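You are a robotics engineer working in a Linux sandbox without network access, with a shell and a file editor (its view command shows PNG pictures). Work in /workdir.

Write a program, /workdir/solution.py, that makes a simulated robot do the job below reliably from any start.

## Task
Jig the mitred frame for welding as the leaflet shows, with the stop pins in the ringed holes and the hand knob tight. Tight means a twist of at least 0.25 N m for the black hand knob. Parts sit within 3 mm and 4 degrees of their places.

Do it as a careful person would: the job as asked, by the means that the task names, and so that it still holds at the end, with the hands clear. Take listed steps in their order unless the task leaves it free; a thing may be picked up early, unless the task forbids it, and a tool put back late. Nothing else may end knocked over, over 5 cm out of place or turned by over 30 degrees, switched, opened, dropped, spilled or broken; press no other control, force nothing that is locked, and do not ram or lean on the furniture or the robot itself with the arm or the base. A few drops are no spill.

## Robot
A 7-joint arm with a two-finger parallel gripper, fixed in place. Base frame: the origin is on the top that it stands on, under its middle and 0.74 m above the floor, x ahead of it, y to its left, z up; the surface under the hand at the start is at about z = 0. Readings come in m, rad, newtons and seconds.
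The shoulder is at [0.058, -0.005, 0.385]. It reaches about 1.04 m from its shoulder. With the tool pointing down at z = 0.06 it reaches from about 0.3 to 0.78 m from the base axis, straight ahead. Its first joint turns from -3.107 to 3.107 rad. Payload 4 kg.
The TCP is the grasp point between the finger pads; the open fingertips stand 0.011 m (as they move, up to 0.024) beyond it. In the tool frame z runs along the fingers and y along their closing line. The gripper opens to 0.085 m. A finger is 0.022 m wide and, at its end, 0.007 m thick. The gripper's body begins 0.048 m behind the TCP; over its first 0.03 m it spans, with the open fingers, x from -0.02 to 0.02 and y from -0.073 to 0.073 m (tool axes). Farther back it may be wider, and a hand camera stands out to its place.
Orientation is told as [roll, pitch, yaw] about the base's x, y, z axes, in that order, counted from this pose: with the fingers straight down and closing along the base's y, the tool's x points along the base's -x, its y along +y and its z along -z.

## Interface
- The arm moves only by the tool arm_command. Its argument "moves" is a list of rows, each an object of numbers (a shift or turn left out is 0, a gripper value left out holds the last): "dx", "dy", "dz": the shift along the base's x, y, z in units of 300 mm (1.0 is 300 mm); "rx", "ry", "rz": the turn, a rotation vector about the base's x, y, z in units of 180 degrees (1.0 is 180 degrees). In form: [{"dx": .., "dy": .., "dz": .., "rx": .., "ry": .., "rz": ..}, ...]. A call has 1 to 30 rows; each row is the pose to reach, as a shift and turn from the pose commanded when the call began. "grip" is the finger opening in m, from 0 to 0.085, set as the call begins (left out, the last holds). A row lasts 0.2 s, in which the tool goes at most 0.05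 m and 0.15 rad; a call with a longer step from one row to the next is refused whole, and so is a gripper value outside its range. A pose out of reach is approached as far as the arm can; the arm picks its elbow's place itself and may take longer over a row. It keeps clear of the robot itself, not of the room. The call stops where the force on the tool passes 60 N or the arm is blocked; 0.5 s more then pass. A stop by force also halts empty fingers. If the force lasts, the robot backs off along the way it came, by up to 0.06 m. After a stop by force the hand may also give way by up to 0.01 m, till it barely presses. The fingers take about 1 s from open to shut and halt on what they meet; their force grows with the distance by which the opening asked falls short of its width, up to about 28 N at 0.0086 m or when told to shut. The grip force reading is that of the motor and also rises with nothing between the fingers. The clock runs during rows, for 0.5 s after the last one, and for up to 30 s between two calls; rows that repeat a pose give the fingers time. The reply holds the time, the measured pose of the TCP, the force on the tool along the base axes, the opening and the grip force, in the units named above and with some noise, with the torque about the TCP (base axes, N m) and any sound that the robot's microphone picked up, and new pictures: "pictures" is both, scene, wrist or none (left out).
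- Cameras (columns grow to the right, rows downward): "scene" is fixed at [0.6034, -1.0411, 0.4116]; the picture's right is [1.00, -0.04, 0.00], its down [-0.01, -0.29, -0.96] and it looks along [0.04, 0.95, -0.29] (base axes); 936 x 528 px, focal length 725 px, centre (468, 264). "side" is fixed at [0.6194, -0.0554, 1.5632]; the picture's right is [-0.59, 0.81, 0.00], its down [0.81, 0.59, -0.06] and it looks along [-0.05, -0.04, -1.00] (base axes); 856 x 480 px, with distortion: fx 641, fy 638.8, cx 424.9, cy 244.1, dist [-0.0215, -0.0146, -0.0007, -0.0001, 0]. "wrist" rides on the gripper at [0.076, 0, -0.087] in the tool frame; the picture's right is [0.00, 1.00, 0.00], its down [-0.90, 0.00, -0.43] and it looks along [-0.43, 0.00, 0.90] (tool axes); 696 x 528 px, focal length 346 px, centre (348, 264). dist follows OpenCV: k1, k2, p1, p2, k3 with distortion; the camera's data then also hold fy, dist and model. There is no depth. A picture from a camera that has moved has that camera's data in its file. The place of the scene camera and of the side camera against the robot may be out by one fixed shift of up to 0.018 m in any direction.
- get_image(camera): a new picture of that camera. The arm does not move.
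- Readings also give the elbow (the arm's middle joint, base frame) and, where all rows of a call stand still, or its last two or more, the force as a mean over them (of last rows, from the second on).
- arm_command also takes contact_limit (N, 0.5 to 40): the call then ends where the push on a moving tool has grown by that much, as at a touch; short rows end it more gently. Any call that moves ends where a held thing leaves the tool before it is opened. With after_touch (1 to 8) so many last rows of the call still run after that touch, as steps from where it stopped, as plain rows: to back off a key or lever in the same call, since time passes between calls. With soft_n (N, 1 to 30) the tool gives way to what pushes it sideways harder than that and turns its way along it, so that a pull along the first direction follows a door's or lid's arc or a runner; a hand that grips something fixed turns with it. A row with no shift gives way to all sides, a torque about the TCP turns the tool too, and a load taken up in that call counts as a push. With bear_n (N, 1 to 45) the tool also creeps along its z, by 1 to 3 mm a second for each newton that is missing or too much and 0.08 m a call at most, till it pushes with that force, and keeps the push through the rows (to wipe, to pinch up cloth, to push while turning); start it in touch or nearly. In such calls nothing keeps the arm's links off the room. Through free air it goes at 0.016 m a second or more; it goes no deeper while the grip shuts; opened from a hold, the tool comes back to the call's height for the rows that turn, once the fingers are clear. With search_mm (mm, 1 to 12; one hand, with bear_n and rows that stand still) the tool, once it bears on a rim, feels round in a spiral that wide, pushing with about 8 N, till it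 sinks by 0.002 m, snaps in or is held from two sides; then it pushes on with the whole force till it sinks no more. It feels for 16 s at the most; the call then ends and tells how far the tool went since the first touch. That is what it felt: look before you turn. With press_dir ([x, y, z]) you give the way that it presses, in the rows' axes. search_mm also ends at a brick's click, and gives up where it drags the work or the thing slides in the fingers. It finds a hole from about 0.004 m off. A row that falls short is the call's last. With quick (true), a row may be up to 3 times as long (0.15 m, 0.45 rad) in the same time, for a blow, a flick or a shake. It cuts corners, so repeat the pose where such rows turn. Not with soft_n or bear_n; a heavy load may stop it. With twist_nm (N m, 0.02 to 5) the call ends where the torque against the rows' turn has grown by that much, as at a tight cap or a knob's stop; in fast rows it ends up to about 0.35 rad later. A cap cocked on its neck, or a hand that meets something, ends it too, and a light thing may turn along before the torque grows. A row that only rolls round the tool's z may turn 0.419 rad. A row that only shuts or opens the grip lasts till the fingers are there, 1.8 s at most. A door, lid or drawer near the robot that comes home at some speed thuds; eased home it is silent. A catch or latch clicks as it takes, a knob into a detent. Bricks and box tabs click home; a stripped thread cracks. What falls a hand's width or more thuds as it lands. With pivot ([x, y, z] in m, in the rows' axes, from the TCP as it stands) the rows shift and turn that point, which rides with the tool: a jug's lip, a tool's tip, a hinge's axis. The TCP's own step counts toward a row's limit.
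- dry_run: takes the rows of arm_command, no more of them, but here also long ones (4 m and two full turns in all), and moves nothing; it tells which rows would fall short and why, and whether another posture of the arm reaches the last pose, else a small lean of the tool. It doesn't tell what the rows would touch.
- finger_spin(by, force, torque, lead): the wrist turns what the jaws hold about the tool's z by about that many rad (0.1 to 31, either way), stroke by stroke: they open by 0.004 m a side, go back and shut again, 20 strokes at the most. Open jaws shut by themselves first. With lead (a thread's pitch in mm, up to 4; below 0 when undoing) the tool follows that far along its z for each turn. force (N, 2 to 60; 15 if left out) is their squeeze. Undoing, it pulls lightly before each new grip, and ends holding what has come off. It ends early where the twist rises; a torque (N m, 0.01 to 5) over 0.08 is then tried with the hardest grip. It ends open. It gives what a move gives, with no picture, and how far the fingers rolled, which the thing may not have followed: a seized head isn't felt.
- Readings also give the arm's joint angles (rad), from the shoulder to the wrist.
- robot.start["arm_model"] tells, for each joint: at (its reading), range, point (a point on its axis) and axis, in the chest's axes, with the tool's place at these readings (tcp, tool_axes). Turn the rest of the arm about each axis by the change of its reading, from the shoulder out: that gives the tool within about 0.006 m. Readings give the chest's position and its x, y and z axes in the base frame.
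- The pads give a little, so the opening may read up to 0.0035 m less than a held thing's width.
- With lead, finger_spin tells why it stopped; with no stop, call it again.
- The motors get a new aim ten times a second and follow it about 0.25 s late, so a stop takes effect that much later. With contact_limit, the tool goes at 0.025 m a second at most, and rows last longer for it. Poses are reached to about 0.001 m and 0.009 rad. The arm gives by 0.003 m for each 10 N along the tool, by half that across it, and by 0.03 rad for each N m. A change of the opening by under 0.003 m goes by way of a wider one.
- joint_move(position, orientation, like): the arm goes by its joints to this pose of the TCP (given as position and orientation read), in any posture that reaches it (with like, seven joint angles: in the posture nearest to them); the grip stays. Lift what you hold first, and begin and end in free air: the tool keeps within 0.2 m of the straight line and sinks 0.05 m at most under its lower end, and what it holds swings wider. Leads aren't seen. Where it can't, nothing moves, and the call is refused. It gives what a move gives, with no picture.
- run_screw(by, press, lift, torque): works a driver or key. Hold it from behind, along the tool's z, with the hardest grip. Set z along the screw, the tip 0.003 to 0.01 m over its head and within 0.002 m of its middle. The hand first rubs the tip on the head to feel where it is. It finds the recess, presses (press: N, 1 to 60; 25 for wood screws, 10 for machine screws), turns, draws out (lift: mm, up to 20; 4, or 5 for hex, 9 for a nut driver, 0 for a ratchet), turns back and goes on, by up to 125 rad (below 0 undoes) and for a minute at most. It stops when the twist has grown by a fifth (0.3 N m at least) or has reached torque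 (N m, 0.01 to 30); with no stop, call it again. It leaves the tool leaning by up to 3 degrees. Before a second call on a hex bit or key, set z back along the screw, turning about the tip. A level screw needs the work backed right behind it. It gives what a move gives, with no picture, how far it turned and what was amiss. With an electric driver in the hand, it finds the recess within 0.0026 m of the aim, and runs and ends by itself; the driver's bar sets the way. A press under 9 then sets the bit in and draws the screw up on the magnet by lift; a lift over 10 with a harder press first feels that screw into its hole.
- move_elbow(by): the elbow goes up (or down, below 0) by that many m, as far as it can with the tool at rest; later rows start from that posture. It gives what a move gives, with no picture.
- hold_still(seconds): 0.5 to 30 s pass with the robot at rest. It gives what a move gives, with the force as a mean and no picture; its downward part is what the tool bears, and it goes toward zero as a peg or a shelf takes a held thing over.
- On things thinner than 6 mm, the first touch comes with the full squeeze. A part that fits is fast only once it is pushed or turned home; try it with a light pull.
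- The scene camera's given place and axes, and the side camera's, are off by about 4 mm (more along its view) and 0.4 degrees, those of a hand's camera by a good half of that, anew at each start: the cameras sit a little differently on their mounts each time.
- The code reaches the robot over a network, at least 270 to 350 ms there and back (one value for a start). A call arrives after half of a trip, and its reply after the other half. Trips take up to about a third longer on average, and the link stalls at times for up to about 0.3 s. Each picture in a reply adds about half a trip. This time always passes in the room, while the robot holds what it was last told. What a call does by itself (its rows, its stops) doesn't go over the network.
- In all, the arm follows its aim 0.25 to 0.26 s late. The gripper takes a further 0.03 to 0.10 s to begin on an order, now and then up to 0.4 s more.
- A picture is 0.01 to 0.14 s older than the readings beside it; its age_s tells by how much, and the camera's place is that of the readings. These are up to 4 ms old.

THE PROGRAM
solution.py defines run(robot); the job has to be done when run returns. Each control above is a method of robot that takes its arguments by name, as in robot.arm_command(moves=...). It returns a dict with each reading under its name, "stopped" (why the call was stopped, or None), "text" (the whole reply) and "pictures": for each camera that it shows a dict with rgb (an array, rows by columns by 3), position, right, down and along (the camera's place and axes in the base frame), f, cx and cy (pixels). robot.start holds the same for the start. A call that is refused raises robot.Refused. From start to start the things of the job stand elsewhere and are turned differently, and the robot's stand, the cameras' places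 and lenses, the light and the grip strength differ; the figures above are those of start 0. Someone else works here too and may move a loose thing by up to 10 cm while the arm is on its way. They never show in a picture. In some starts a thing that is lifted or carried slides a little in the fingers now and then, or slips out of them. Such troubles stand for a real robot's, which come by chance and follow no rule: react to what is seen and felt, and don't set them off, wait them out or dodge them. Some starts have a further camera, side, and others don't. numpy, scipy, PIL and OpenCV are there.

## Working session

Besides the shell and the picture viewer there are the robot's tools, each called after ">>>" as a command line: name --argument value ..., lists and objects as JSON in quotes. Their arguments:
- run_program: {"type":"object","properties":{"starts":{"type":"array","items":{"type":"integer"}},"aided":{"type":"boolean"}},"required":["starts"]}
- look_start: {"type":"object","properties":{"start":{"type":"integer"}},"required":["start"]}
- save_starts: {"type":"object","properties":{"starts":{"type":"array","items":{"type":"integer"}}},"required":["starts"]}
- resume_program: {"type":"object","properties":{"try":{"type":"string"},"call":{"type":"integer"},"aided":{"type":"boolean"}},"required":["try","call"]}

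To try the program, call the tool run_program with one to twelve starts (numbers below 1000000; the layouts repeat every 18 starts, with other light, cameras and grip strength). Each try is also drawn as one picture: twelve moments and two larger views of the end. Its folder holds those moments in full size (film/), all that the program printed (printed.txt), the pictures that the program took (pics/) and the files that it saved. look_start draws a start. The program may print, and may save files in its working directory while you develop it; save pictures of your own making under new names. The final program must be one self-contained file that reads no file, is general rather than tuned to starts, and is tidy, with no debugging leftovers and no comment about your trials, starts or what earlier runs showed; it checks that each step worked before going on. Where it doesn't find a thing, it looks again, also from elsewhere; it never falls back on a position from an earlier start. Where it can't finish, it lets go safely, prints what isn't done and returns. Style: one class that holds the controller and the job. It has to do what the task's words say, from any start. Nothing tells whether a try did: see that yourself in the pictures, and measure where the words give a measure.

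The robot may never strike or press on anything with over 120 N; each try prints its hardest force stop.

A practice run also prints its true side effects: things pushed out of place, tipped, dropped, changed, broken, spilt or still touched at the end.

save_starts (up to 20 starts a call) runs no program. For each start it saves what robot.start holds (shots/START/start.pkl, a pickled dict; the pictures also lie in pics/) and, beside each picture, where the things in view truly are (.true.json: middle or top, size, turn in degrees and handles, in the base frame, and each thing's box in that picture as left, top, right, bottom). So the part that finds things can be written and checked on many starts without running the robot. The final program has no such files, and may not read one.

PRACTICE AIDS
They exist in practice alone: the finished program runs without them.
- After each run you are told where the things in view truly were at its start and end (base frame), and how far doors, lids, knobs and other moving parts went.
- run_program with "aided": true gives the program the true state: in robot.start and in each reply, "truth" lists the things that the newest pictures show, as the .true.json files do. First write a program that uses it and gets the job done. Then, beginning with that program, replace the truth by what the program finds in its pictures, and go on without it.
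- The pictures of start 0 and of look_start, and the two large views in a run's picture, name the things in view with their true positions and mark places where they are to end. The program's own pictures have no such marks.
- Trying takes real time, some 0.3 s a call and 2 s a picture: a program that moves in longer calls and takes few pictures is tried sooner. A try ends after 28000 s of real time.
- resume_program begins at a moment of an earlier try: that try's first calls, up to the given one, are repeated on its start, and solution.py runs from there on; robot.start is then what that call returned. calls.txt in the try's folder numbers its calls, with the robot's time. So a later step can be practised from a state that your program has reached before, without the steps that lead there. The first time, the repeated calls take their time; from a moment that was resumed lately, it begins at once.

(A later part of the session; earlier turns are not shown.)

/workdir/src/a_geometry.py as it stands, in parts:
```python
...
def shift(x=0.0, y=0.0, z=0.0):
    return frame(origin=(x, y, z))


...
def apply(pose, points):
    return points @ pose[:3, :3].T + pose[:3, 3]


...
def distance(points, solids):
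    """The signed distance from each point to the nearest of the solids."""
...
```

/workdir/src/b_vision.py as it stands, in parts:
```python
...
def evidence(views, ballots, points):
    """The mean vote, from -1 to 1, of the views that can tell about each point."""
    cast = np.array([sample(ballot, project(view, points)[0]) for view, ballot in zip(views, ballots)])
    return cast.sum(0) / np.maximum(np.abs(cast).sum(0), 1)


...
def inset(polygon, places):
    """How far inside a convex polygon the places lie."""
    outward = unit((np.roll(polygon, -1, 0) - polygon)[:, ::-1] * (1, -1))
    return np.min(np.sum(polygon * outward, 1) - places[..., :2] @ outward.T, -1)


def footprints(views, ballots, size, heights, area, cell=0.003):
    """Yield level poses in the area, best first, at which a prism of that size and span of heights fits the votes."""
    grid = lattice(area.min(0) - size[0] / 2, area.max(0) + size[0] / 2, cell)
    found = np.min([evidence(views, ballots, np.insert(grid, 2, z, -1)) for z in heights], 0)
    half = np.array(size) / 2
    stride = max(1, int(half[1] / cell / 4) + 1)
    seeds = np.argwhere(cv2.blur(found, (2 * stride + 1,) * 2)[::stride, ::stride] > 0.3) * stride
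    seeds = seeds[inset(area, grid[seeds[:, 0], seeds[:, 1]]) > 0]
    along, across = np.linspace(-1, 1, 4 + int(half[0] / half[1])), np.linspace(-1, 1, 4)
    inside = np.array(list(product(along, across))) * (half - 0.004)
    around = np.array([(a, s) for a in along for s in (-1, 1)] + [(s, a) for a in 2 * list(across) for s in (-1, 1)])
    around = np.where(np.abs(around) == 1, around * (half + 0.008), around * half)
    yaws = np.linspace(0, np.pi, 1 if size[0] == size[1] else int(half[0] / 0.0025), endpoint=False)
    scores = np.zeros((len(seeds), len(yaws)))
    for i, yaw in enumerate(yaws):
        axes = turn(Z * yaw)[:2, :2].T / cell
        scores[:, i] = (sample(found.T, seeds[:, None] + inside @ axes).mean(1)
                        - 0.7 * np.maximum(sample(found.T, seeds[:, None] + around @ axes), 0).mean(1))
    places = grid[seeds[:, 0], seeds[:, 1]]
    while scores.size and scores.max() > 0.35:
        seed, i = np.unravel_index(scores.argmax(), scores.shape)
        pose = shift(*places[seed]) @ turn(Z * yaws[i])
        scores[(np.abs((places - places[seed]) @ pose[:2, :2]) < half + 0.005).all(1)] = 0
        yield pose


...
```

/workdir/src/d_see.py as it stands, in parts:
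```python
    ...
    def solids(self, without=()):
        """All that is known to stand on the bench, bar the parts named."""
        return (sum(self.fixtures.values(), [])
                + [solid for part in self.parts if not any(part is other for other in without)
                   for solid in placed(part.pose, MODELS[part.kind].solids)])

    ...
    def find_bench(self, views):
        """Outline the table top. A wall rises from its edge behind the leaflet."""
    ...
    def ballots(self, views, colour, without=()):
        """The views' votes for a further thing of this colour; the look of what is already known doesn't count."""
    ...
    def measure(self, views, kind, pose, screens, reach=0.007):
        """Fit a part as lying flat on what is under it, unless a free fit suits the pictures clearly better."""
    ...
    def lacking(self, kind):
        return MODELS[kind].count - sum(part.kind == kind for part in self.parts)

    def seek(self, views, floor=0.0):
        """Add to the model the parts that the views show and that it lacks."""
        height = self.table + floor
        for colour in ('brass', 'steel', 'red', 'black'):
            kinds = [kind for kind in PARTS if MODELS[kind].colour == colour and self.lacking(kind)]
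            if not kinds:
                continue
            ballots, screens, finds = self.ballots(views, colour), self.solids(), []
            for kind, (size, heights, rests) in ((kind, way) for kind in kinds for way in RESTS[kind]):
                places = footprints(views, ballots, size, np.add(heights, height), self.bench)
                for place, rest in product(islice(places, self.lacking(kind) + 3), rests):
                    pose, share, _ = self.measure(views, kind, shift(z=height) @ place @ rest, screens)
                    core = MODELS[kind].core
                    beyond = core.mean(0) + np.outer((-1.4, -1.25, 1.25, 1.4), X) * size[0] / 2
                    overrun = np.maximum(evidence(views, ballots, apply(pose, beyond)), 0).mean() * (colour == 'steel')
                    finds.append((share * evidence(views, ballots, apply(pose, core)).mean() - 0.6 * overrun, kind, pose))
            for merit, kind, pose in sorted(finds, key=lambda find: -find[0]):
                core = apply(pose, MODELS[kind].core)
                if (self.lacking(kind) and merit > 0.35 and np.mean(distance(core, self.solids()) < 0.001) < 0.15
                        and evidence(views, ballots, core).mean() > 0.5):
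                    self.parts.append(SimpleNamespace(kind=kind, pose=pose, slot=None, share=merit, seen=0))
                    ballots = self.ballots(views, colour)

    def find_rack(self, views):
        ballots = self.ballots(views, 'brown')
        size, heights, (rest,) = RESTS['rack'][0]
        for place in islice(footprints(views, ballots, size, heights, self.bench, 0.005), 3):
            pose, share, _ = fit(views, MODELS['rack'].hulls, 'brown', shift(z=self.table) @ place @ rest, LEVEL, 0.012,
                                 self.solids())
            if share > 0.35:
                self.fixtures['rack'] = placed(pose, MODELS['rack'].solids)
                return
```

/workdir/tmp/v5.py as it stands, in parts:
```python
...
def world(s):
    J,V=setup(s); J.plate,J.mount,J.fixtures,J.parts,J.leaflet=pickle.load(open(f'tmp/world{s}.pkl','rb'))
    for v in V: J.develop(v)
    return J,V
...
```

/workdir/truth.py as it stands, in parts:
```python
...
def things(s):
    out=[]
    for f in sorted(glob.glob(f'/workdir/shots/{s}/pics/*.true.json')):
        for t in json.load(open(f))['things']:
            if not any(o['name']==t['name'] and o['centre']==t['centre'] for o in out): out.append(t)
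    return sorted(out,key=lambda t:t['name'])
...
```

View /workdir/start0/pics/000_scene.png

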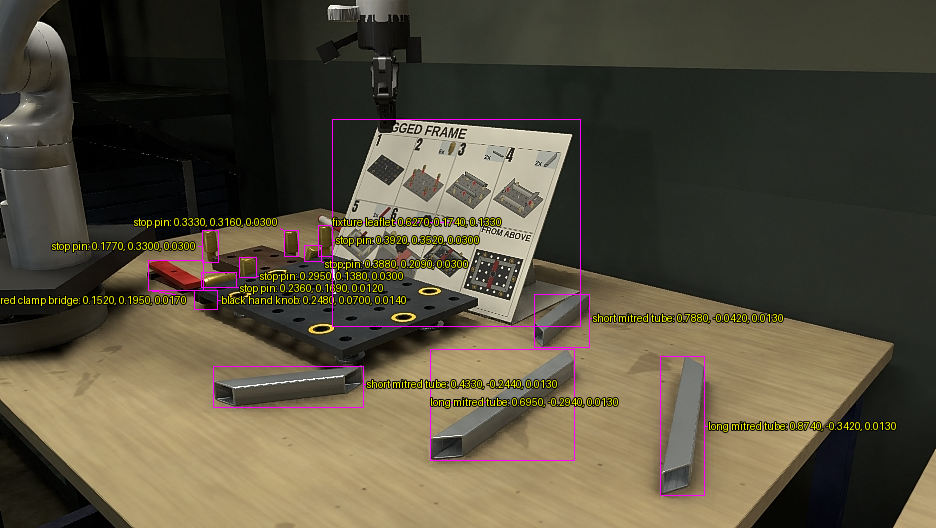

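View /workdir/start0/pics/000_side.png

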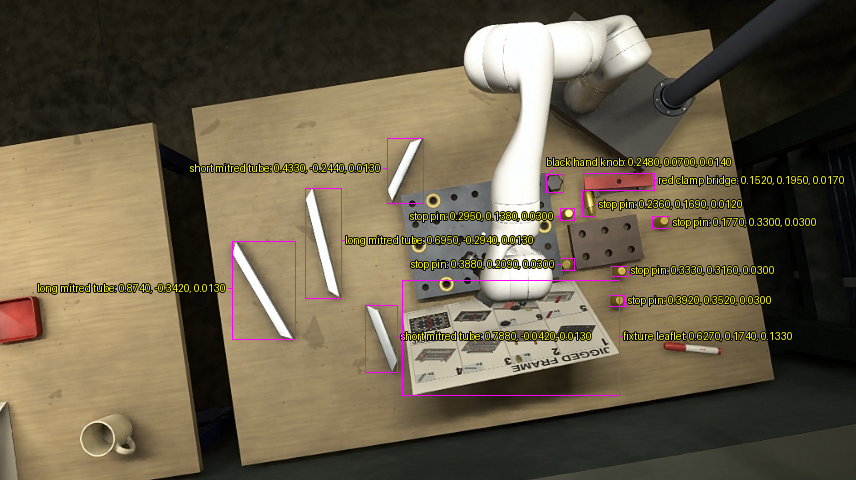

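```bash
cd /workdir && cat tmp/v5.py tmp/v7.py; cd /workdir && PYTHONDONTWRITEBYTECODE=1 python3 tmp/v3.py 20 21 23 25 26
```

```text
from v3 import *
def world(s):
    J,V=setup(s); J.plate,J.mount,J.fixtures,J.parts,J.leaflet=pickle.load(open(f'tmp/world{s}.pkl','rb'))
    for v in V: J.develop(v)
    return J,V
def crop(v,hulls,pose,colour,k=4,w=60,h=40):
    c=project(v,pose[:3,3])[0]
    if not(0<c[0]<696 and 0<c[1]<400): return []
    out=[]
    for base in (cv2.resize((255*(v.rgb[...,::-1]/255.)**.7).astype(np.uint8),None,fx=k,fy=k,interpolation=cv2.INTER_CUBIC),cv2.resize(np.dstack([v.maps[colour]*150]*3).astype(np.uint8),None,fx=k,fy=k,interpolation=0)):
        im=draw(v,[(hulls,pose,(0,255,0))],base,k); im=cv2.copyMakeBorder(im,h*k,h*k,w*k,w*k,0); x,y=(c*k).astype(int)
        out.append(im[y:y+2*h*k,x:x+2*w*k])
    return [np.vstack(out)]
if __name__=='__main__':
  ims=[]
  for s,name,kind,n in ((21,'bridge','bridge',2),(21,'knob','knob',2),(21,'short','short',2),(26,'short','short',2)):
    J,V=world(s); t=[t for t in things(s-18) if name in t['name']][0]
    pose=shift(*t['centre'])@turn(Z*np.radians(t['yaw'])); pose[2,3]-=0.0005*(kind=='short'); pose[:2,3]+={21:(-0.0017,-0.0003),26:(0.0005,0.0013)}[s]
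    ims+=sum([crop(v,MODELS[kind].hulls,pose,MODELS[kind].colour,3,75,45) for v in V],[])[:n]
  mont(ims,'tmp/m.jpg',4,1)
from v5 import *
ims=[]
for s in (18,19,22,26):
    J,V=world(s); J.parts=[p for p in J.parts if p.kind!='knob']; J.find_bench(V); b=J.ballots(V,'black')
    grid=lattice((-0.1,-0.6),(1.0,0.9),0.003); f=evidence(V,b,np.insert(grid,2,0.026,-1))
    im=np.dstack([(f*120+128).astype(np.uint8)]*3).copy(); im[inset(J.bench,grid)<0,2]=0
    for p in islice(footprints(V,b,(0.04,0.04),(0.026,),J.bench),4): cv2.circle(im,(int((p[1,3]+.6)/.003),int((p[0,3]+.1)/.003)),12,(0,0,255),1)
    ims.append(im)
mont(ims,'tmp/m.jpg',2,1.4)
20 [0.1 0.2 1.  1.1 8.2]
   10 pin(-0.4,-0.6,-0.1 q0.94) pin(-0.6,-0.2,-1.6 t2/0 q0.94) pin(-1.0,0.1,-0.1 q0.91) pin(-1.1,-0.3,-0.1 q0.91) pin(-1.2,-0.8,-0.1 q0.86) pin(-0.2,-2.0,-1.1 t0/7 q0.50) long(-0.1,0.5,-0.6 y-0.0 q0.94) short(-1.5,-0.4,-0.6 y-0.4 q0.89) long(-1.5,-0.4,-0.6 y-0.6 q0.85) bridge(-0.9,-0.1,-0.1 y180.0 q0.96)
21 [0.1 0.2 1.  1.1 7.8]
   11 pin(-1.5,-0.3,0.6 q0.95) pin(-2.5,-0.4,0.6 q0.92) pin(-1.7,-0.3,0.6 q0.91) pin(-1.8,-0.2,0.6 q0.90) pin(-1.2,-0.2,0.6 q0.87) pin(-2.0,-0.4,0.6 q0.81) long(-3.2,-0.2,0.1 y-0.5 q0.92) long(-2.8,0.6,0.1 y0.3 q0.91) short(-1.9,0.2,0.1 y-0.6 q0.85) bridge(-2.0,-0.2,0.6 y-180.0 q0.99) knob(-1.3,-1.6,0.6 q0.66)
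23 [0.1 0.2 0.9 1.1 7.8]
   11 pin(-0.2,-1.3,0.1 q0.97) pin(0.5,-1.4,0.1 q0.96) pin(0.1,-1.1,0.1 q0.94) pin(0.3,-0.1,0.1 q0.91) pin(-0.2,-0.4,0.1 q0.86) pin(-0.6,-0.3,-0.7 t90/90 q0.82) short(-1.7,-1.2,-0.4 y-0.6 q0.92) long(-1.6,-0.8,-0.4 y-0.1 q0.91) long(-2.7,-1.5,-0.4 y0.0 q0.85) bridge(-0.1,-0.8,0.1 y179.9 q0.95) knob(1.0,-0.5,0.1 q0.68)
25 [0.1 0.2 0.9 1.  6.2]
   10 pin(-0.8,1.0,0.6 q0.97) pin(-1.2,0.1,0.6 q0.91) pin(-1.1,0.3,0.9 t90/90 q0.89) pin(-0.4,0.7,0.6 q0.84) pin(-1.5,0.3,0.6 q0.82) pin(-0.6,-0.0,0.6 q0.50) long(-1.2,1.7,0.1 y0.0 q0.94) short(-0.7,1.3,0.1 y0.5 q0.93) long(0.3,3.1,0.1 y1.2 q0.75) bridge(-0.3,0.3,0.6 y-180.0 q0.83)
26 [0.1 0.2 0.9 1.  7.4]
   10 pin(0.1,1.1,0.6 q0.95) pin(0.7,1.3,0.6 q0.94) pin(0.2,1.4,0.6 q0.93) pin(-0.1,1.3,0.6 q0.91) pin(1.3,1.1,0.6 q0.81) pin(0.9,0.3,0.6 q0.81) short(0.8,1.8,0.1 y-0.1 q0.87) long(1.0,1.7,0.1 y-0.0 q0.84) long(1.4,2.4,0.1 y0.0 q0.83) bridge(0.9,0.6,0.6 y-179.9 q0.98)
```

```bash
cd /workdir && cat > tmp/v8.py <<'E'
from v5 import *
for s,kind in ((21,'short'),(26,'short'),(20,'short'),(23,'short'),(25,'short'),(26,'knob'),(20,'knob'),(25,'knob')):
    J,V=world(s); col=MODELS[kind].colour; J.parts=[p for p in J.parts if MODELS[p.kind].colour!=col and p.kind!='knob']; J.find_bench(V); b=J.ballots(V,col)
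    T=[t for t in things(s-18) if kind in t['name']]; print(s,kind,[np.round(t['centre'][:2],3).tolist() for t in T])
    size,heights,rests=RESTS[kind][0]
    for place in islice(footprints(V,b,size,heights,J.bench),8):
        o=[]
        for rest in rests:
            pose,share,_=J.measure(V,kind,place@rest,J.solids()); core=MODELS[kind].core
            beyond = core.mean(0) + np.outer((-1.4, -1.25, 1.25, 1.4), X) * size[0] / 2
            o.append('%.2f/%.2f/%.2f'%(share,evidence(V,b,apply(pose,core)).mean(),np.maximum(evidence(V,b,apply(pose,beyond)),0).mean()))
        print('   ',np.round(place[:2,3],3).tolist(),o)
E
python3 tmp/v8.py
```

```text
21 short [[0.421, -0.177], [0.566, -0.3]]
    [0.567, -0.301] ['0.91/1.00/0.00', '0.66/0.83/0.00']
    [0.669, -0.073] ['0.72/0.91/0.50', '0.85/1.00/0.50']
    [0.423, -0.175] ['0.62/0.84/0.00', '0.86/1.00/0.00']
    [0.729, -0.001] ['0.82/0.97/0.50', '0.88/1.00/0.50']
    [0.783, -0.139] ['0.72/0.88/0.50', '0.88/1.00/0.50']
    [0.879, -0.121] ['0.77/0.94/0.50', '0.84/1.00/0.50']
26 short [[0.235, -0.041], [0.371, -0.123]]
    [0.369, -0.121] ['0.69/0.88/0.00', '0.91/1.00/0.00']
    [0.243, -0.271] ['0.68/0.94/0.50', '0.82/1.00/0.50']
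    [0.339, -0.175] ['0.82/1.00/0.50', '0.74/0.96/0.50']
    [0.147, -0.271] ['0.69/0.94/0.50', '0.77/1.00/0.50']
    [0.429, -0.169] ['0.86/1.00/0.50', '0.75/0.94/0.50']
    [0.237, -0.043] ['0.62/0.70/0.00', '0.90/0.75/0.00']
20 short [[0.599, 0.073], [0.623, -0.212]]
    [0.817, -0.299] ['0.86/1.00/0.50', '0.74/0.88/0.50']
    [0.595, 0.073] ['0.76/0.86/0.00', '0.89/1.00/0.00']
    [0.673, -0.293] ['0.82/1.00/0.50', '0.63/0.88/0.50']
    [0.739, -0.233] ['0.78/1.00/0.50', '0.69/1.00/0.75']
    [0.901, -0.293] ['0.82/1.00/0.50', '0.81/1.00/0.50']
    [0.619, -0.215] ['0.69/0.86/0.08', '0.91/1.00/0.00']
23 short [[0.506, -0.03], [0.485, -0.138]]
    [0.675, -0.085] ['0.80/0.98/0.50', '0.72/0.94/0.50']
    [0.705, -0.223] ['0.83/1.00/0.50', '0.70/0.88/0.50']
    [0.609, -0.145] ['0.80/1.00/0.50', '0.73/1.00/0.75']
    [0.669, -0.313] ['0.87/1.00/0.50', '0.71/0.88/0.50']
    [0.483, -0.139] ['0.92/1.00/0.00', '0.63/0.83/0.00']
    [0.501, -0.031] ['0.92/1.00/0.00', '0.65/0.83/0.00']
25 short [[0.3, -0.473], [0.379, -0.583]]
    [0.381, -0.583] ['0.74/0.84/0.00', '0.93/1.00/0.00']
    [0.123, -0.703] ['0.68/0.81/0.50', '0.84/1.00/0.50']
    [0.219, -0.733] ['0.81/1.00/0.50', '0.91/1.00/0.50']
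    [0.243, -0.625] ['0.86/1.00/0.50', '0.78/0.94/0.50']
    [0.333, -0.625] ['0.88/1.00/0.50', '0.78/1.00/0.50']
    [0.303, -0.469] ['0.92/0.94/0.00', '0.64/0.83/0.00']
    [0.381, -0.607] ['0.16/0.59/0.00', '0.15/0.59/0.00']
26 knob [[0.408, 0.644]]
    [-0.05, 0.828] ['0.15/0.89/0.50']
    [0.778, 0.726] ['0.45/0.99/0.50']
    [0.028, 0.828] ['0.12/0.98/1.00']
    [0.082, 0.828] ['0.15/1.00/1.00']
    [0.652, 0.828] ['0.19/1.00/0.75']
    [-0.02, 0.828] ['0.08/0.95/1.00']
    [0.112, 0.828] ['0.15/1.00/1.00']
    [0.142, 0.828] ['0.15/1.00/1.00']
20 knob [[0.375, -0.139]]
    [1.016, -0.352] ['0.22/0.98/0.50']
    [0.65, -0.718] ['0.29/0.96/1.00']
    [1.022, 0.074] ['0.29/0.93/0.25']
    [0.884, -0.484] ['0.18/0.98/0.75']
    [0.842, -0.526] ['0.16/1.00/1.00']
    [0.698, -0.67] ['0.33/1.00/0.00']
    [0.914, -0.454] ['0.14/0.99/0.75']
    [0.944, -0.424] ['0.17/0.99/0.75']
25 knob [[0.172, -0.062]]
    [0.724, -0.57] ['0.58/1.00/0.50']
    [0.724, -0.702] ['0.39/1.00/0.50']
    [-0.146, -0.216] ['0.17/0.82/0.50']
    [0.622, -0.906] ['0.20/1.00/0.75']
    [0.58, -0.906] ['0.33/0.99/0.75']
    [0.724, -0.672] ['0.22/0.97/0.50']
    [0.724, -0.642] ['0.49/1.00/0.50']
    [0.724, -0.612] ['0.47/1.00/0.50']
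```

```bash
cd /workdir && python3 - <<'E'
import re
p='src/b_vision.py'; s=open(p).read()
s=s.replace("seeds = seeds[inset(area, grid[seeds[:, 0], seeds[:, 1]]) > 0]","seeds = seeds[inset(area, grid[seeds[:, 0], seeds[:, 1]]) > margin]")
s=s.replace("def footprints(views, ballots, size, heights, area, cell=0.003):","def footprints(views, ballots, size, heights, area, cell=0.003, margin=0.035):")
s=s.replace("* (half - 0.004)\n","* (half - min(0.35 * half[1], 0.007))\n")
open(p,'w').write(s)
p='src/d_see.py'; s=open(p).read()
a=s.index("    def seek("); b=s.index("    def find_rack")
s=s[:a]+'''    def seek(self, views, floor=0.0):
        """Add to the model the parts that the views show and that it lacks."""
        height = self.table + floor
        for kind in filter(self.lacking, PARTS):
            shape = MODELS[kind]
            ballots, screens, finds = self.ballots(views, shape.colour), self.solids(), []
            for size, heights, rests in RESTS[kind]:
                places = footprints(views, ballots, size, np.add(heights, height), self.bench)
                beyond = shape.core.mean(0) + np.outer((-1.4, -1.25, 1.25, 1.4), X) * size[0] / 2
                for place, rest in product(islice(places, self.lacking(kind) + 3), rests):
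                    pose, share, _ = self.measure(views, kind, shift(z=height) @ place @ rest, screens)
                    overrun = np.maximum(evidence(views, ballots, apply(pose, beyond)), 0).mean() * (kind != 'pin')
                    finds.append((share * evidence(views, ballots, apply(pose, shape.core)).mean() - 0.6 * overrun, pose))
            for merit, pose in sorted(finds, key=lambda find: -find[0]):
                core = apply(pose, shape.core)
                if (self.lacking(kind) and merit > 0.35 and np.mean(distance(core, self.solids()) < 0.001) < 0.15
                        and evidence(views, ballots, core).mean() > 0.5):
                    self.parts.append(SimpleNamespace(kind=kind, pose=pose, slot=None, share=merit, seen=0))
                    ballots = self.ballots(views, shape.colour)

'''+s[b:]
open(p,'w').write(s)
E
python3 tmp/v3.py 18 19 20 21 22 23 24 25 26
```

```text
18 [0.1 0.2 0.8 1.  6.2]
   12 pin(0.2,-1.6,-0.4 q0.92) pin(0.5,-1.4,-0.4 q0.89) pin(-0.1,-1.1,-0.4 q0.88) pin(0.3,-0.9,-0.2 t90/90 q0.85) pin(0.3,-1.3,-1.9 q0.82) pin(1.9,-3.2,-2.4 t14/23 q0.73) long(-0.9,-1.1,-0.9 y0.0 q0.99) long(-0.9,-0.8,-0.9 y0.4 q0.92) short(-1.4,-2.3,-0.9 y0.7 q0.89) short(-1.5,-0.8,-0.9 y-0.6 q0.84) bridge(1.0,-0.8,-0.4 y179.6 q0.99) knob(0.9,-0.9,-0.4 q0.65)
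19 [0.1 0.2 0.9 1.  5.5]
   12 pin(-0.2,-1.7,0.1 q0.94) pin(-0.1,-1.5,0.1 q0.93) pin(-0.1,-1.5,0.1 q0.91) pin(-0.5,-0.7,-1.0 t2/0 q0.91) pin(-0.1,-1.6,0.1 q0.83) pin(0.5,-1.9,0.1 q0.79) long(-0.5,-1.4,-0.4 y-0.3 q0.97) long(-0.6,-1.3,-0.4 y-0.1 q0.85) short(-0.4,-1.3,-0.4 y0.4 q0.97) short(-1.1,-1.1,-0.4 y-0.3 q0.92) bridge(1.1,-1.2,0.1 y180.0 q0.99) knob(-0.8,-1.0,0.1 q0.66)
20 [0.1 0.2 0.9 1.  6.2]
   12 pin(-0.4,-0.6,-0.1 q0.94) pin(-0.6,-0.2,-1.6 t2/0 q0.94) pin(-1.0,0.1,-0.1 q0.91) pin(-1.1,-0.3,-0.1 q0.91) pin(-1.2,-0.8,-0.1 q0.86) pin(-0.2,-2.0,-1.1 t0/7 q0.50) long(-0.1,0.5,-0.6 y-0.0 q0.94) long(-1.5,-0.4,-0.6 y-0.6 q0.85) short(-1.9,0.4,-0.6 y-0.2 q0.91) short(-1.5,-0.4,-0.6 y-0.4 q0.89) bridge(-0.9,-0.1,-0.1 y180.0 q0.96) knob(-2.0,1.0,-0.1 q0.68)
21 [0.1 0.2 0.8 0.9 5.4]
   12 pin(-1.5,-0.3,0.6 q0.95) pin(-2.5,-0.4,0.6 q0.92) pin(-1.7,-0.3,0.6 q0.91) pin(-1.8,-0.2,0.6 q0.90) pin(-1.2,-0.2,0.6 q0.87) pin(-2.0,-0.4,0.6 q0.81) long(-3.2,-0.2,0.1 y-0.5 q0.92) long(-2.8,0.6,0.1 y0.3 q0.91) short(-1.9,0.2,0.1 y-0.6 q0.85) short(-1.8,0.8,0.1 y0.1 q0.80) bridge(-2.0,-0.2,0.6 y-180.0 q0.99) knob(-1.2,-1.5,0.6 q0.67)
22 [0.1 0.2 0.8 0.9 5.2]
   12 pin(0.0,-1.2,-0.1 q0.98) pin(0.1,-1.4,-0.1 q0.95) pin(0.7,-0.7,-0.1 q0.95) pin(0.7,-0.5,-0.1 q0.92) pin(0.7,-0.8,-0.1 q0.82) pin(0.9,-2.2,-0.1 q0.79) long(0.3,0.7,-0.6 y0.1 q0.90) long(-0.3,-0.2,-0.6 y-0.9 q0.88) short(0.3,-0.2,-0.6 y-0.3 q0.96) short(-0.1,-0.8,-0.6 y-0.2 q0.91) bridge(0.5,-1.0,-0.1 y-179.9 q1.00) knob(0.9,-2.4,-0.1 q0.60)
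23 [0.  0.2 0.8 0.9 5.6]
   12 pin(-0.2,-1.3,0.1 q0.97) pin(0.5,-1.4,0.1 q0.96) pin(0.1,-1.1,0.1 q0.94) pin(0.3,-0.1,0.1 q0.91) pin(-0.2,-0.4,0.1 q0.86) pin(-0.6,-0.3,-0.7 t90/90 q0.82) long(-1.6,-0.8,-0.4 y-0.1 q0.91) long(-2.7,-1.5,-0.4 y0.0 q0.85) short(-1.7,-1.2,-0.4 y-0.6 q0.92) short(-1.9,-0.8,-0.4 y0.2 q0.91) bridge(-0.1,-0.8,0.1 y179.9 q0.95) knob(1.0,-0.5,0.1 q0.68)
24 [0.1 0.2 0.8 0.9 5.4]
   12 pin(0.7,-0.2,0.2 q0.97) pin(0.8,0.2,0.2 q0.94) pin(1.0,0.2,-0.5 t90/90 q0.93) pin(1.5,-1.6,0.2 q0.92) pin(0.9,-0.0,0.2 q0.91) pin(0.9,-0.3,0.2 q0.46) long(-0.9,0.1,-0.3 y0.2 q0.95) long(-1.0,-0.4,-0.3 y0.0 q0.89) short(-0.6,-0.4,-0.3 y0.1 q0.91) short(-0.6,-0.9,-0.3 y-0.0 q0.90) bridge(0.1,-0.3,0.2 y-180.0 q0.99) knob(-0.3,-0.6,0.2 q0.55)
25 [0.1 0.2 0.8 0.9 4.7]
   11 pin(-0.8,1.0,0.6 q0.97) pin(-1.2,0.1,0.6 q0.91) pin(-1.1,0.3,0.9 t90/90 q0.89) pin(-0.4,0.7,0.6 q0.84) pin(-1.5,0.3,0.6 q0.82) pin(-0.6,-0.0,0.6 q0.50) long(-1.2,1.7,0.1 y0.0 q0.94) long(0.3,3.1,0.1 y1.2 q0.75) short(-0.7,1.3,0.1 y0.5 q0.93) short(0.0,1.5,0.1 y0.2 q0.85) bridge(-0.3,0.3,0.6 y-180.0 q0.83)
26 [0.  0.2 0.8 0.9 5.7]
   12 pin(0.1,1.1,0.6 q0.95) pin(0.7,1.3,0.6 q0.94) pin(0.2,1.4,0.6 q0.93) pin(-0.1,1.3,0.6 q0.91) pin(1.3,1.1,0.6 q0.81) pin(0.9,0.3,0.6 q0.81) long(1.0,1.7,0.1 y-0.0 q0.84) long(1.4,2.4,0.1 y0.0 q0.83) short(0.8,1.8,0.1 y-0.1 q0.87) short(0.3,0.5,0.1 y0.3 q0.72) bridge(0.9,0.6,0.6 y-179.9 q0.98) knob(0.4,0.1,0.6 q0.71)
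```

```bash
cd /workdir && ls runs; for d in runs/00[4-8]_start1; do echo == $d; cut -c1-230 $d/printed.txt | head -48; done | head -150
```

```text
002_start1
003_start0
004_start1
005_start1
006_start1
007_start1
008_start1
009_start0
009_start4
009_start5
009_start7
010_start18
010_start19
010_start20
010_start21
010_start22
010_start23
010_start24
010_start25
010_start26
== runs/004_start1
(array([-7.5,  8.1,  2.2]), array([-4., -2., -3.])) [-0.843, 1.386, 0.101, 0.023, -0.101, 1.728, -2.299]
(array([-9.3,  8.9,  2.1]), array([  2.9, -11.4, 191. ])) [-0.766, 1.367, 1.393, 0.166, -1.374, 1.74, -1.52]
0.0245
(array([-9. ,  8.7,  1.3]), array([-10. ,  -3.1, 192.8])) [-0.735, 1.365, 1.422, 0.22, -1.377, 1.73, -3.063]
0.0001 19.5
0.0502 0.0
0.0852
(array([-9.4,  7.1,  0.2]), array([ -6.1,  -9.6, 192. ])) [0.894, 1.255, 1.85, 2.07, -1.168, 1.644, -1.71]
(array([-9.4,  9.2,  1.4]), array([  5.8,  -7.2, 196. ])) [0.909, 1.141, 1.749, 2.065, -1.119, 1.518, -0.963]
(array([-8.7,  8.4,  1.9]), array([-14.2,  -9. , 191. ])) [0.888, 1.304, 1.901, 2.065, -1.18, 1.705, -2.501]
(array([-9.3,  8.1,  1.9]), array([ -9.6,   3.8, 319. ])) [0.778, 1.55, 2.145, 2.053, -1.255, 2.053, -3.06]
(array([-10.5,   8. ,   1.6]), array([  -8.3,    5.6, 1119. ])) [0.78, 1.548, 2.145, 2.056, -1.251, 2.051, -3.058]
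(array([-9.8,  5.3,  1.5]), array([  12. , -176.3, 1100.9])) [0.044, 0.92, 0.967, 2.454, -1.375, 0.853, 1.621]
(array([-11.2,   9.6,   2.9]), array([  13. , -269.7, 1084.3])) [0.016, 1.023, 0.92, 2.084, -1.213, 1.04, 1.264]
(array([-9. ,  6.2,  3.5]), array([ 286.7,  274.9, 1041.8])) [0.642, 1.332, 1.267, 1.983, -1.101, 1.063, -0.115]
(array([-11.2,   7.6,   4.1]), array([   3.5,    2.8, 1112. ])) [2.07, 1.286, 1.866, 2.496, -1.168, 1.52, -0.674]
== runs/005_start1
jm 8.6 (array([ 0. , -0.3, -0.3]), array([-3. ,  4. ,  0.4])) [-0.43  0.28 -0.    2.39  0.    0.47  0.43] [-0.445, 0.281, -0.01, 2.389, 0.016, 0.473, 0.421] None
above 10.8 [ 0.  -0.3 -0.2] [-3.   4.  -1.6] F [0.1, 0.0, 0.6] T [0.01, -0.01, 0.0] w 0.0454 0.1 q [-0.445, 0.281, -0.01, 2.389, 0.014, 0.475, 0.421] {'mean force': [-0.15, -0.31, 0.0]}
low 12.3 [-0.1  1.6  2.1] [-2.   6.  -1.6] F [-0.8, 0.9, -0.2] T [-0.03, -0.06, -0.04] w 0.0454 0.0 q [-0.428, 0.627, 0.005, 2.475, 0.024, 0.045, 0.405] {}
at 15.1 [-0.1  0.7  1.2] [-2.   4.  -1.6] F [-0.3, 0.5, 0.5] T [0.0, -0.04, -0.01] w 0.0454 0.0 q [-0.424, 0.813, 0.01, 2.477, 0.028, -0.145, 0.403] {}
shut 16.7 [0.8 0.8 1.2] [-3.   4.  -1.6] F [-0.8, -0.8, 0.1] T [-0.02, 0.03, 0.01] w 0.0247 24.0 q [-0.422, 0.813, 0.01, 2.475, 0.028, -0.145, 0.401] {'mean force': [-0.14, -0.17, 0.2]}
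lift 18.2 [-0.3  1.5  0.7] [-2.   4.  -1.6] F [-1.3, -0.7, -1.2] T [0.0, 0.02, -0.03] w 0.0247 23.9 q [-0.44, 0.408, -0.012, 2.436, 0.03, 0.298, 0.4] {}
([0.294, -0.108, 0.138], -41.0, 0)
jm 2.5 (array([ 0.2, -0.2,  0.4]), array([ 3. , -2. , -1.6])) [ 0.01  0.4   0.    2.45 -0.    0.29 -0.01] [0.023, 0.396, 0.024, 2.452, -0.044, 0.291, 0.04] None
over 22.3 [-2.6  0.5  0.1] [ 3.  -2.  -1.6] F [0.8, 0.1, -2.8] T [-0.02, 0.02, 0.02] w 0.0247 23.4 q [0.003, 0.627, -0.003, 2.501, -0.056, 0.014, 0.047] {'mean force': [0.03, -0.09, -2.39]}
[0.31427896 0.00320328 0.042     ] ([0.311, 0.004, 0.079], -41.0, 0)
STOP time_s: 24.1
position: [0.3134, 0.0036, 0.093]
orientation: [-0.003, 0.009, 3.14]
contact_force: [1.8, 0.1, 0.2]
ft_torque: [0.02, -0.01, -0.03]
width: 0.0247
finger_force: 24.4
joint angles: [0.0, 0.661, -0.007, 2.505, -0.054, -0.033, 0.047]
elbow: [0.318, -0.0047, 0.7172]
joints allow a turn about the tool's z of: [4.538, -4.538]
chest position: [0.0001, 0.0002, 0.3849]
chest axes: [[1.0, 0.0, 0.0], [0.0, 1.0, 0.0], [0.0, 0.0, 1.0]]
stopped in row 1: the force on the tool changed by as much as was asked; the commanded pose now lies on the row's line, as far along as the tool got
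touch 24.1 [0. 0. 0.] [0. 0. 0.] F [1.8, 0.1, 0.2] T [0.02, -0.01, -0.03] w 0.0247 24.4 q [0.0, 0.661, -0.007, 2.505, -0.054, -0.033, 0.047] {'stopped in row 1': "the force on the tool changed by as much as was asked; the commande
STOP time_s: 35.1
position: [0.3157, 0.0027, 0.0755]
orientation: [-0.01, -0.023, -3.131]
contact_force: [1.8, 1.0, -1.9]
mean force: [2.42, 0.01, 4.33]
ft_torque: [0.06, -0.06, -0.04]
width: 0.0247
finger_force: 23.5
joint angles: [-0.019, 0.73, -0.017, 2.468, -0.042, -0.033, 0.058]
elbow: [0.3414, -0.0106, 0.6983]
joints allow a turn about the tool's z of: [4.538, -4.538]
the tool went since the first touch: [0.0021, -0.0009, -0.0005]
chest position: [0.0001, 0.0002, 0.3849]
chest axes: [[1.0, 0.0, 0.0], [0.0, 1.0, 0.0], [0.0, 0.0, 1.0]]
stopped in row 4: it sank and bears again, or is held from two sides; the commanded pose is now the measured one
search 35.1 [0. 0. 0.] [0. 0. 0.] F [1.8, 1.0, -1.9] T [0.06, -0.06, -0.04] w 0.0247 23.5 q [-0.019, 0.73, -0.017, 2.468, -0.042, -0.033, 0.058] {'mean force': [2.42, 0.01, 4.33], 'the tool went since the first touch': [0.0021, -0
[ 0.00142104 -0.00050328  0.0335    ]
up 38.2 [-0.3  0.6  0.9] [-1. -2. -1.] F [1.0, 0.4, -0.9] T [0.01, 0.0, 0.02] w 0.0453 0.1 q [0.007, 0.36, 0.012, 2.412, -0.033, 0.393, 0.044] {}
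[0.31427896 0.00320328 0.042     ] ([0.315, 0.003, 0.052], -38.0, 0)
jm 5.0 (array([-0.4,  0.4,  0.2]), array([-1.5,  4.2,  1.2])) [ 0.54  0.66 -0.    1.63  0.    0.85 -1.31] [0.55, 0.661, 0.017, 1.628, -0.016, 0.857, -1.297] None
above 44.8 [-0.2  0.2  0.3] [-1.5  4.2  1.2] F [-1.2, -0.1, -0.3] T [-0.01, -0.03, -0.02] w 0.0453 0.2 q [0.55, 0.661, 0.017, 1.628, -0.016, 0.855, -1.297] {'mean force': [-0.13, 0.06, -0.17]}
low 46.4 [-0.3 -1.8 -2.6] [-1.4  1.4  1.2] F [-0.6, -0.4, -0.1] T [0.02, 0.0, -0.01] w 0.0453 0.1 q [0.552, 0.841, 0.023, 1.693, -0.026, 0.609, -1.285] {}
at 49.1 [-1.5 -1.  -2.1] [-1.4 -1.4  1.2] F [0.1, 0.3, 0.4] T [0.0, 0.01, -0.04] w 0.0453 0.1 q [0.555, 0.937, 0.023, 1.696, -0.035, 0.51, -1.281] {}
shut 50.6 [-1.  -0.6 -1.6] [ 0.  -2.8  1.2] F [0.6, 0.4, 0.8] T [0.03, 0.0, 0.01] w 0.0248 23.8 q [0.555, 0.935, 0.023, 1.696, -0.035, 0.508, -1.281] {'mean force': [0.28, -0.19, 0.28]}
== runs/006_start1
jm 4.1 (array([ 0.2,  0.5, -0.2]), array([-2.8, -0. ,  4.6])) [ 0.85  0.67 -0.    1.61 -0.    0.86 -0.05] [0.836, 0.674, -0.016, 1.607, 0.016, 0.864, -0.054] None
  settle [-0.4 -1.2  0.1] [ 3.5 -0.7 -2.6]
  settle [ 0.1 -0.1 -0.6] [-4.2 -1.5  2.4]
  settle [0.5 0.3 0. ] [-4.2 -1.5  2.4]
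  settle [0.3 0.3 0.1] [ 5.  -0.6  2.4]
  settle [-0.3  0.2  0.2] [ 4.1  8.6 -6.6]
at 80.2 [0.2 0.1 0.7] [-1.4 -1.4 -0.4] F [0.1, 0.1, -0.4] T [-0.03, 0.0, -0.04] w 0.045 0.0 q [0.831, 0.935, -0.017, 1.67, 0.021, 0.534, -0.061] {}
shut 81.8 [0.2 0.2 1.2] [ 0.1 -2.8 -0.4] F [-0.2, -0.1, 0.5] T [-0.01, 0.0, 0.01] w 0.0251 23.4 q [0.831, 0.935, -0.017, 1.672, 0.021, 0.534, -0.061] {'mean force': [-0.02, 0.22, 0.29]}
lift 84.2 [ 0.1 -0.7 -1.4] [ 0.1 -2.8 -0.4] F [0.2, 0.4, -1.7] T [0.01, 0.03, 0.0] w 0.0251 23.6 q [0.822, 0.672, -0.031, 1.614, 0.021, 0.853, -0.061] {}
([0.391, 0.373, 0.173], 59.0, 0)
jm 4.8 (array([-0.3, -0.5, -0.4]), array([2.8, 0. , 3.2])) [ 0.35  0.55 -0.    1.9   0.    0.69 -1.12] [0.356, 0.55, 0.014, 1.902, -0.016, 0.689, -1.1] None
  settle [1.4 0.3 1.9] [-2.8 -0.  -3.2]
  settle [-0.6 -0.1 -0.3] [2.8 2.9 2.8]
  settle [ 0.3  0.4 -0.5] [3.5 2.2 2.8]
  settle [-0.5 -0.3 -0.5] [-1.3 -4.3 -3.2]
  settle [-0.5 -0.2 -0.4] [-1.3 -4.3 -3.2]
over 96.6 [-0.1 -0.3  0.3] [ 1.4 -1.4 -1.8] F [-0.4, -0.3, -1.7] T [0.0, 0.02, -0.01] w 0.0251 24.0 q [0.36, 0.735, 0.019, 1.955, -0.033, 0.447, -1.093] {}
[0.45540328 0.14492104 0.042     ] ([0.455, 0.145, 0.079], -31.0, 0)
STOP time_s: 98.9
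position: [0.4554, 0.1448, 0.0773]
orientation: [-0.005, 0.002, 2.365]
contact_force: [0.6, -0.9, -1.9]
ft_torque: [-0.03, -0.01, 0.02]
width: 0.0251
finger_force: 23.8
joint angles: [0.361, 0.799, 0.019, 1.958, -0.038, 0.379, -1.087]
elbow: [0.3444, 0.0983, 0.6753]
joints allow a turn about the tool's z of: [2.967, -5.236]
chest position: [0.0001, 0.0002, 0.3849]
chest axes: [[1.0, 0.0, 0.0], [0.0, 1.0, 0.0], [0.0, 0.0, 1.0]]
stopped in row 1: the force on the tool changed by as much as was asked; the commanded pose now lies on the row's line, as far along as the tool got
touch 98.9 [0. 0. 0.] [0. 0. 0.] F [0.6, -0.9, -1.9] T [-0.03, -0.01, 0.02] w 0.0251 23.8 q [0.361, 0.799, 0.019, 1.958, -0.038, 0.379, -1.087] {'stopped in row 1': "the force on the tool changed by as much as was asked; the comma
up 101.7 [-2.   0.3 -0.2] [ 2.2 -3.5  2. ] F [-0.6, -1.0, 0.3] T [-0.03, 0.03, -0.04] w 0.0447 0.1 q [0.38, 0.513, 0.044, 1.899, -0.033, 0.721, -1.093] {}
[0.45540328 0.14492104 0.042     ] ([0.456, 0.146, 0.052], -31.0, 0)
jm 3.7 (array([0.1, 0. , 0.4]), array([-2.2, -5.6,  0.6])) [ 1.36  0.37 -0.    2.21  0.    0.55 -0.16] [1.358, 0.374, -0.007, 2.213, 0.016, 0.557, -0.176] None
  settle [-0.6  0.   0.9] [0.7 1.9 1.4]
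  settle [ 0.3  0.5 -0.4] [-3.7  1.5  1.4]
  settle [ 0.  -0.4  0.4] [ 1.  -5.7  0.4]
  settle [ 0.5 -0.2 -0.6] [-1.1  2.6 -0.6]
  settle [-0.8 -0.3  0.6] [-1.1  2.6  1.4]
at 116.2 [ 0.  -0.3  0.5] [ 3.6 -4.6 -3.4] F [-0.1, 0.4, -0.1] T [0.01, 0.02, 0.01] w 0.0447 0.0 q [1.361, 0.798, 0.0, 2.29, 0.026, 0.052, -0.187] {}
shut 117.6 [ 0.2 -0.3  0.7] [3.3 3.  3.5] F [-0.5, -0.6, 0.8] T [0.0, -0.02, 0.01] w 0.025 23.8 q [1.344, 0.798, -0.012, 2.286, 0.033, 0.059, -0.176] {'mean force': [-0.13, -0.13, 0.15]}
lift 119.2 [ 1.   0.8 -0.9] [-1.5  1.6 -4.5] F [-0.2, -0.3, -2.2] T [-0.01, 0.0, 0.01] w 0.025 24.3 q [1.351, 0.379, -0.003, 2.206, -0.003, 0.562, -0.152] {}
([0.127, 0.313, 0.174], 117.0, 0)
jm 4.0 (array([ 0.4, -0.2,  0.3]), array([-2.6, -1.1,  0.6])) [ 0.36  0.38  0.    2.25 -0.    0.51  0.84] [0.372, 0.377, 0.017, 2.251, -0.009, 0.511, 0.852] None
  settle [ 0.8  0.8 -0.6] [ 2.6  1.1 -0.6]
  settle [-1.1 -0.4  0.2] [ 2.6  1.1 -0.6]
  settle [ 0.2 -0.1  0.3] [-5.7 -1.  -0.6]
== runs/007_start1
jm 2.6 (array([-67.1, 244.7, -64.2]), array([   -0.3,     2.1, -1366.9])) [-0.41  1.18  0.    0.67 -0.    1.29  1.23] [-0.061, 0.979, 0.002, 1.391, -0.002, 0.773, -0.483] the held thing left the tool; the commanded pose is now the
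at 187.3 [-0.6 -0.4  0. ] [-1.3 -4.3  0.6] F [1.2, 0.7, -0.7] T [0.01, 0.01, -0.01] w 0.0401 0.0 {'stops so far': '1, the hardest at 60 N'}
shut 188.7 [ 0.5 -0.7  0.7] [-1.3 -4.3  0.6] F [0.4, -0.9, 1.5] T [0.06, 0.0, 0.01] w 0.0246 24.1 {'mean force': '[-0.08, 0.08, 0.33]', 'stops so far': '1, the hardest at 60 N'}
lift 190.7 [ 0.  -0.3 -2. ] [-1.3 -4.3  0.6] F [-0.5, 0.4, -2.8] T [-0.02, -0.03, 0.0] w 0.0246 23.3 {'mean force': '[-0.37, 0.07, -2.61]', 'stops so far': '1, the hardest at 60 N'}
([0.694, -0.278, 0.13], 47.0, 0, array([ 0.3675, -0.0313,  0.088 ]))
jm 6.9 (array([0.1, 0.5, 0.3]), array([0. , 0. , 0.7])) [ 0.12  0.62 -0.    1.8   0.    0.72 -0.91] [0.119, 0.618, -0.005, 1.803, 0.005, 0.721, -0.909] None
over 203.8 [-0.6 -0.6 -0.4] [0.  0.  2.8] F [-0.1, 0.5, -3.9] T [0.01, 0.0, -0.03] w 0.0246 24.3 {'mean force': '[-0.12, 0.2, -3.57]', 'stops so far': '1, the hardest at 60 N'}
([0.507, 0.056, 0.1], -45.0, 0, array([-0.0007,  0.0734,  0.058 ]))
touch 207.1 [0. 0. 0.] [0. 0. 0.] F [-0.6, 0.3, -1.7] T [0.12, 0.12, 0.01] w 0.0246 23.6 {'stops so far': '1, the hardest at 60 N', 'stopped in row 2': "the force on the tool changed by as much as was asked; the commanded pose now
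[-0.000116    0.00006443  0.0001    ]
end ([0.507, 0.056, 0.055], -45.0, 0, array([-0.0007,  0.0734,  0.013 ]))
[ 0.31056294 -0.20947735 -0.92718385] [ 0.82847818 -0.26160098  0.03597086]
jm 4.4 (array([ 0. , -0.2, -0.4]), array([ 1.1,  1.6, -1.4])) [-0.27  1.04  0.    1.09  0.2   0.65 -2.03] [-0.251, 1.044, 0.04, 1.089, 0.145, 0.653, -2.0] None
at 222.2 [-0.7 -1.1  0.5] [ 1.9  1.  -4.2] F [-0.6, -0.7, -0.2] T [0.0, 0.01, -0.01] w 0.0463 0.1 {'stops so far': '1, the hardest at 60 N'}
shut 223.6 [-0.2 -1.   1.3] [ 1.9  1.  -2.2] F [0.5, -0.5, 1.7] T [-0.03, 0.01, -0.01] w 0.0278 23.6 {'mean force': '[-0.05, -0.13, 0.8]', 'stops so far': '1, the hardest at 60 N'}
([0.835, -0.266, 0.013], 56.0, 1, array([ 0.4589,  0.0767, -0.029 ]))
lift 225.1 [-2.4  0.3 -4.4] [ 6.1  9.  -4.2] F [-0.5, 0.1, -6.4] T [-0.03, -0.13, -0.01] w 0.0259 24.4 {'stops so far': '1, the hardest at 60 N'}
([0.814, -0.255, 0.055], 56.0, 8, array([0.4363, 0.0697, 0.013 ]))
upright 228.7 [ 0.  -0.2 -0.6] [-2.2  3.9  1.6] F [0.2, 0.2, -3.6] T [0.02, 0.04, 0.01] w 0.0259 23.9 {'stops so far': '1, the hardest at 60 N'}
([0.678, -0.35, 0.057], 56.0, 12, array([ 0.407 , -0.0936,  0.015 ]))
down 232.0 [0. 0. 0.] [0. 0. 0.] F [0.0, -0.8, -1.8] T [0.02, -0.02, 0.06] w 0.0259 24.2 {'stops so far': '1, the hardest at 60 N', 'stopped in row 2': "the force on the tool changed by as much as was asked; the commanded pose now
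([0.678, -0.351, 0.013], 56.0, 0, array([ 0.4077, -0.0943, -0.029 ]))
jm 1.7 (array([0.1, 0.2, 0.3]), array([-3.3,  2.2,  1.6])) [-0.52  1.26 -0.    0.49 -0.    1.4  -1.65] [-0.518, 1.264, -0.007, 0.478, 0.009, 1.4, -1.649] None
at 243.4 [-0.8  0.2 -0.9] [ 4.2  0.8 -0.1] F [0.3, 0.4, 0.2] T [-0.02, -0.03, 0.01] w 0.0404 0.1 {'stops so far': '1, the hardest at 60 N'}
shut 244.8 [-0.8  0.3 -0.4] [ 4.2  0.8 -0.1] F [0.3, -0.3, 0.2] T [0.03, 0.02, -0.02] w 0.0248 23.4 {'mean force': '[-0.36, 0.21, 0.54]', 'stops so far': '1, the hardest at 60 N'}
lift 246.8 [-3.   0.4 -0.1] [ 4.2  0.8 -0.1] F [-0.5, 0.9, -3.2] T [-0.01, -0.01, -0.03] w 0.0248 23.6 {'mean force': '[-0.04, 0.23, -3.18]', 'stops so far': '1, the hardest at 60 N'}
([0.676, -0.351, 0.133], 56.0, 0, array([ 0.4062, -0.0957,  0.091 ]))
jm 5.4 (array([0.1, 0.1, 0.3]), array([-2.8,  0. , -4.3])) [-0.14  0.46 -0.    2.15  0.    0.53 -0.64] [-0.134, 0.459, 0.012, 2.149, -0.005, 0.534, -0.639] None
over 257.2 [-0.1 -0.4  0. ] [-0.7  0.7  3.1] F [-0.1, 0.5, -2.7] T [0.03, -0.04, -0.03] w 0.0248 22.9 {'mean force': '[-0.11, -0.03, -3.31]', 'stops so far': '1, the hardest at 60 N'}
([0.404, -0.05, 0.099], 135.0, 0, array([ 0.0011, -0.0744,  0.057 ]))
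touch 260.4 [0. 0. 0.] [0. 0. 0.] F [-0.5, -0.4, -1.4] T [0.23, 0.12, -0.03] w 0.0248 23.5 {'stops so far': '1, the hardest at 60 N', 'stopped in row 2': "the force on the tool changed by as much as was asked; the commanded pose n
[ 0.000816   -0.00046443 -0.0003    ]
end ([0.405, -0.05, 0.055], 135.0, 0, array([ 0.0018, -0.0737,  0.013 ]))
jm 5.0 (array([-0.4,  0.2,  0.6]), array([0. , 0. , 0.1])) [-0.24  0.89  0.    1.33 -0.    0.92 -1.94] [-0.246, 0.892, -0.01, 1.326, 0.009, 0.922, -1.946] None
```

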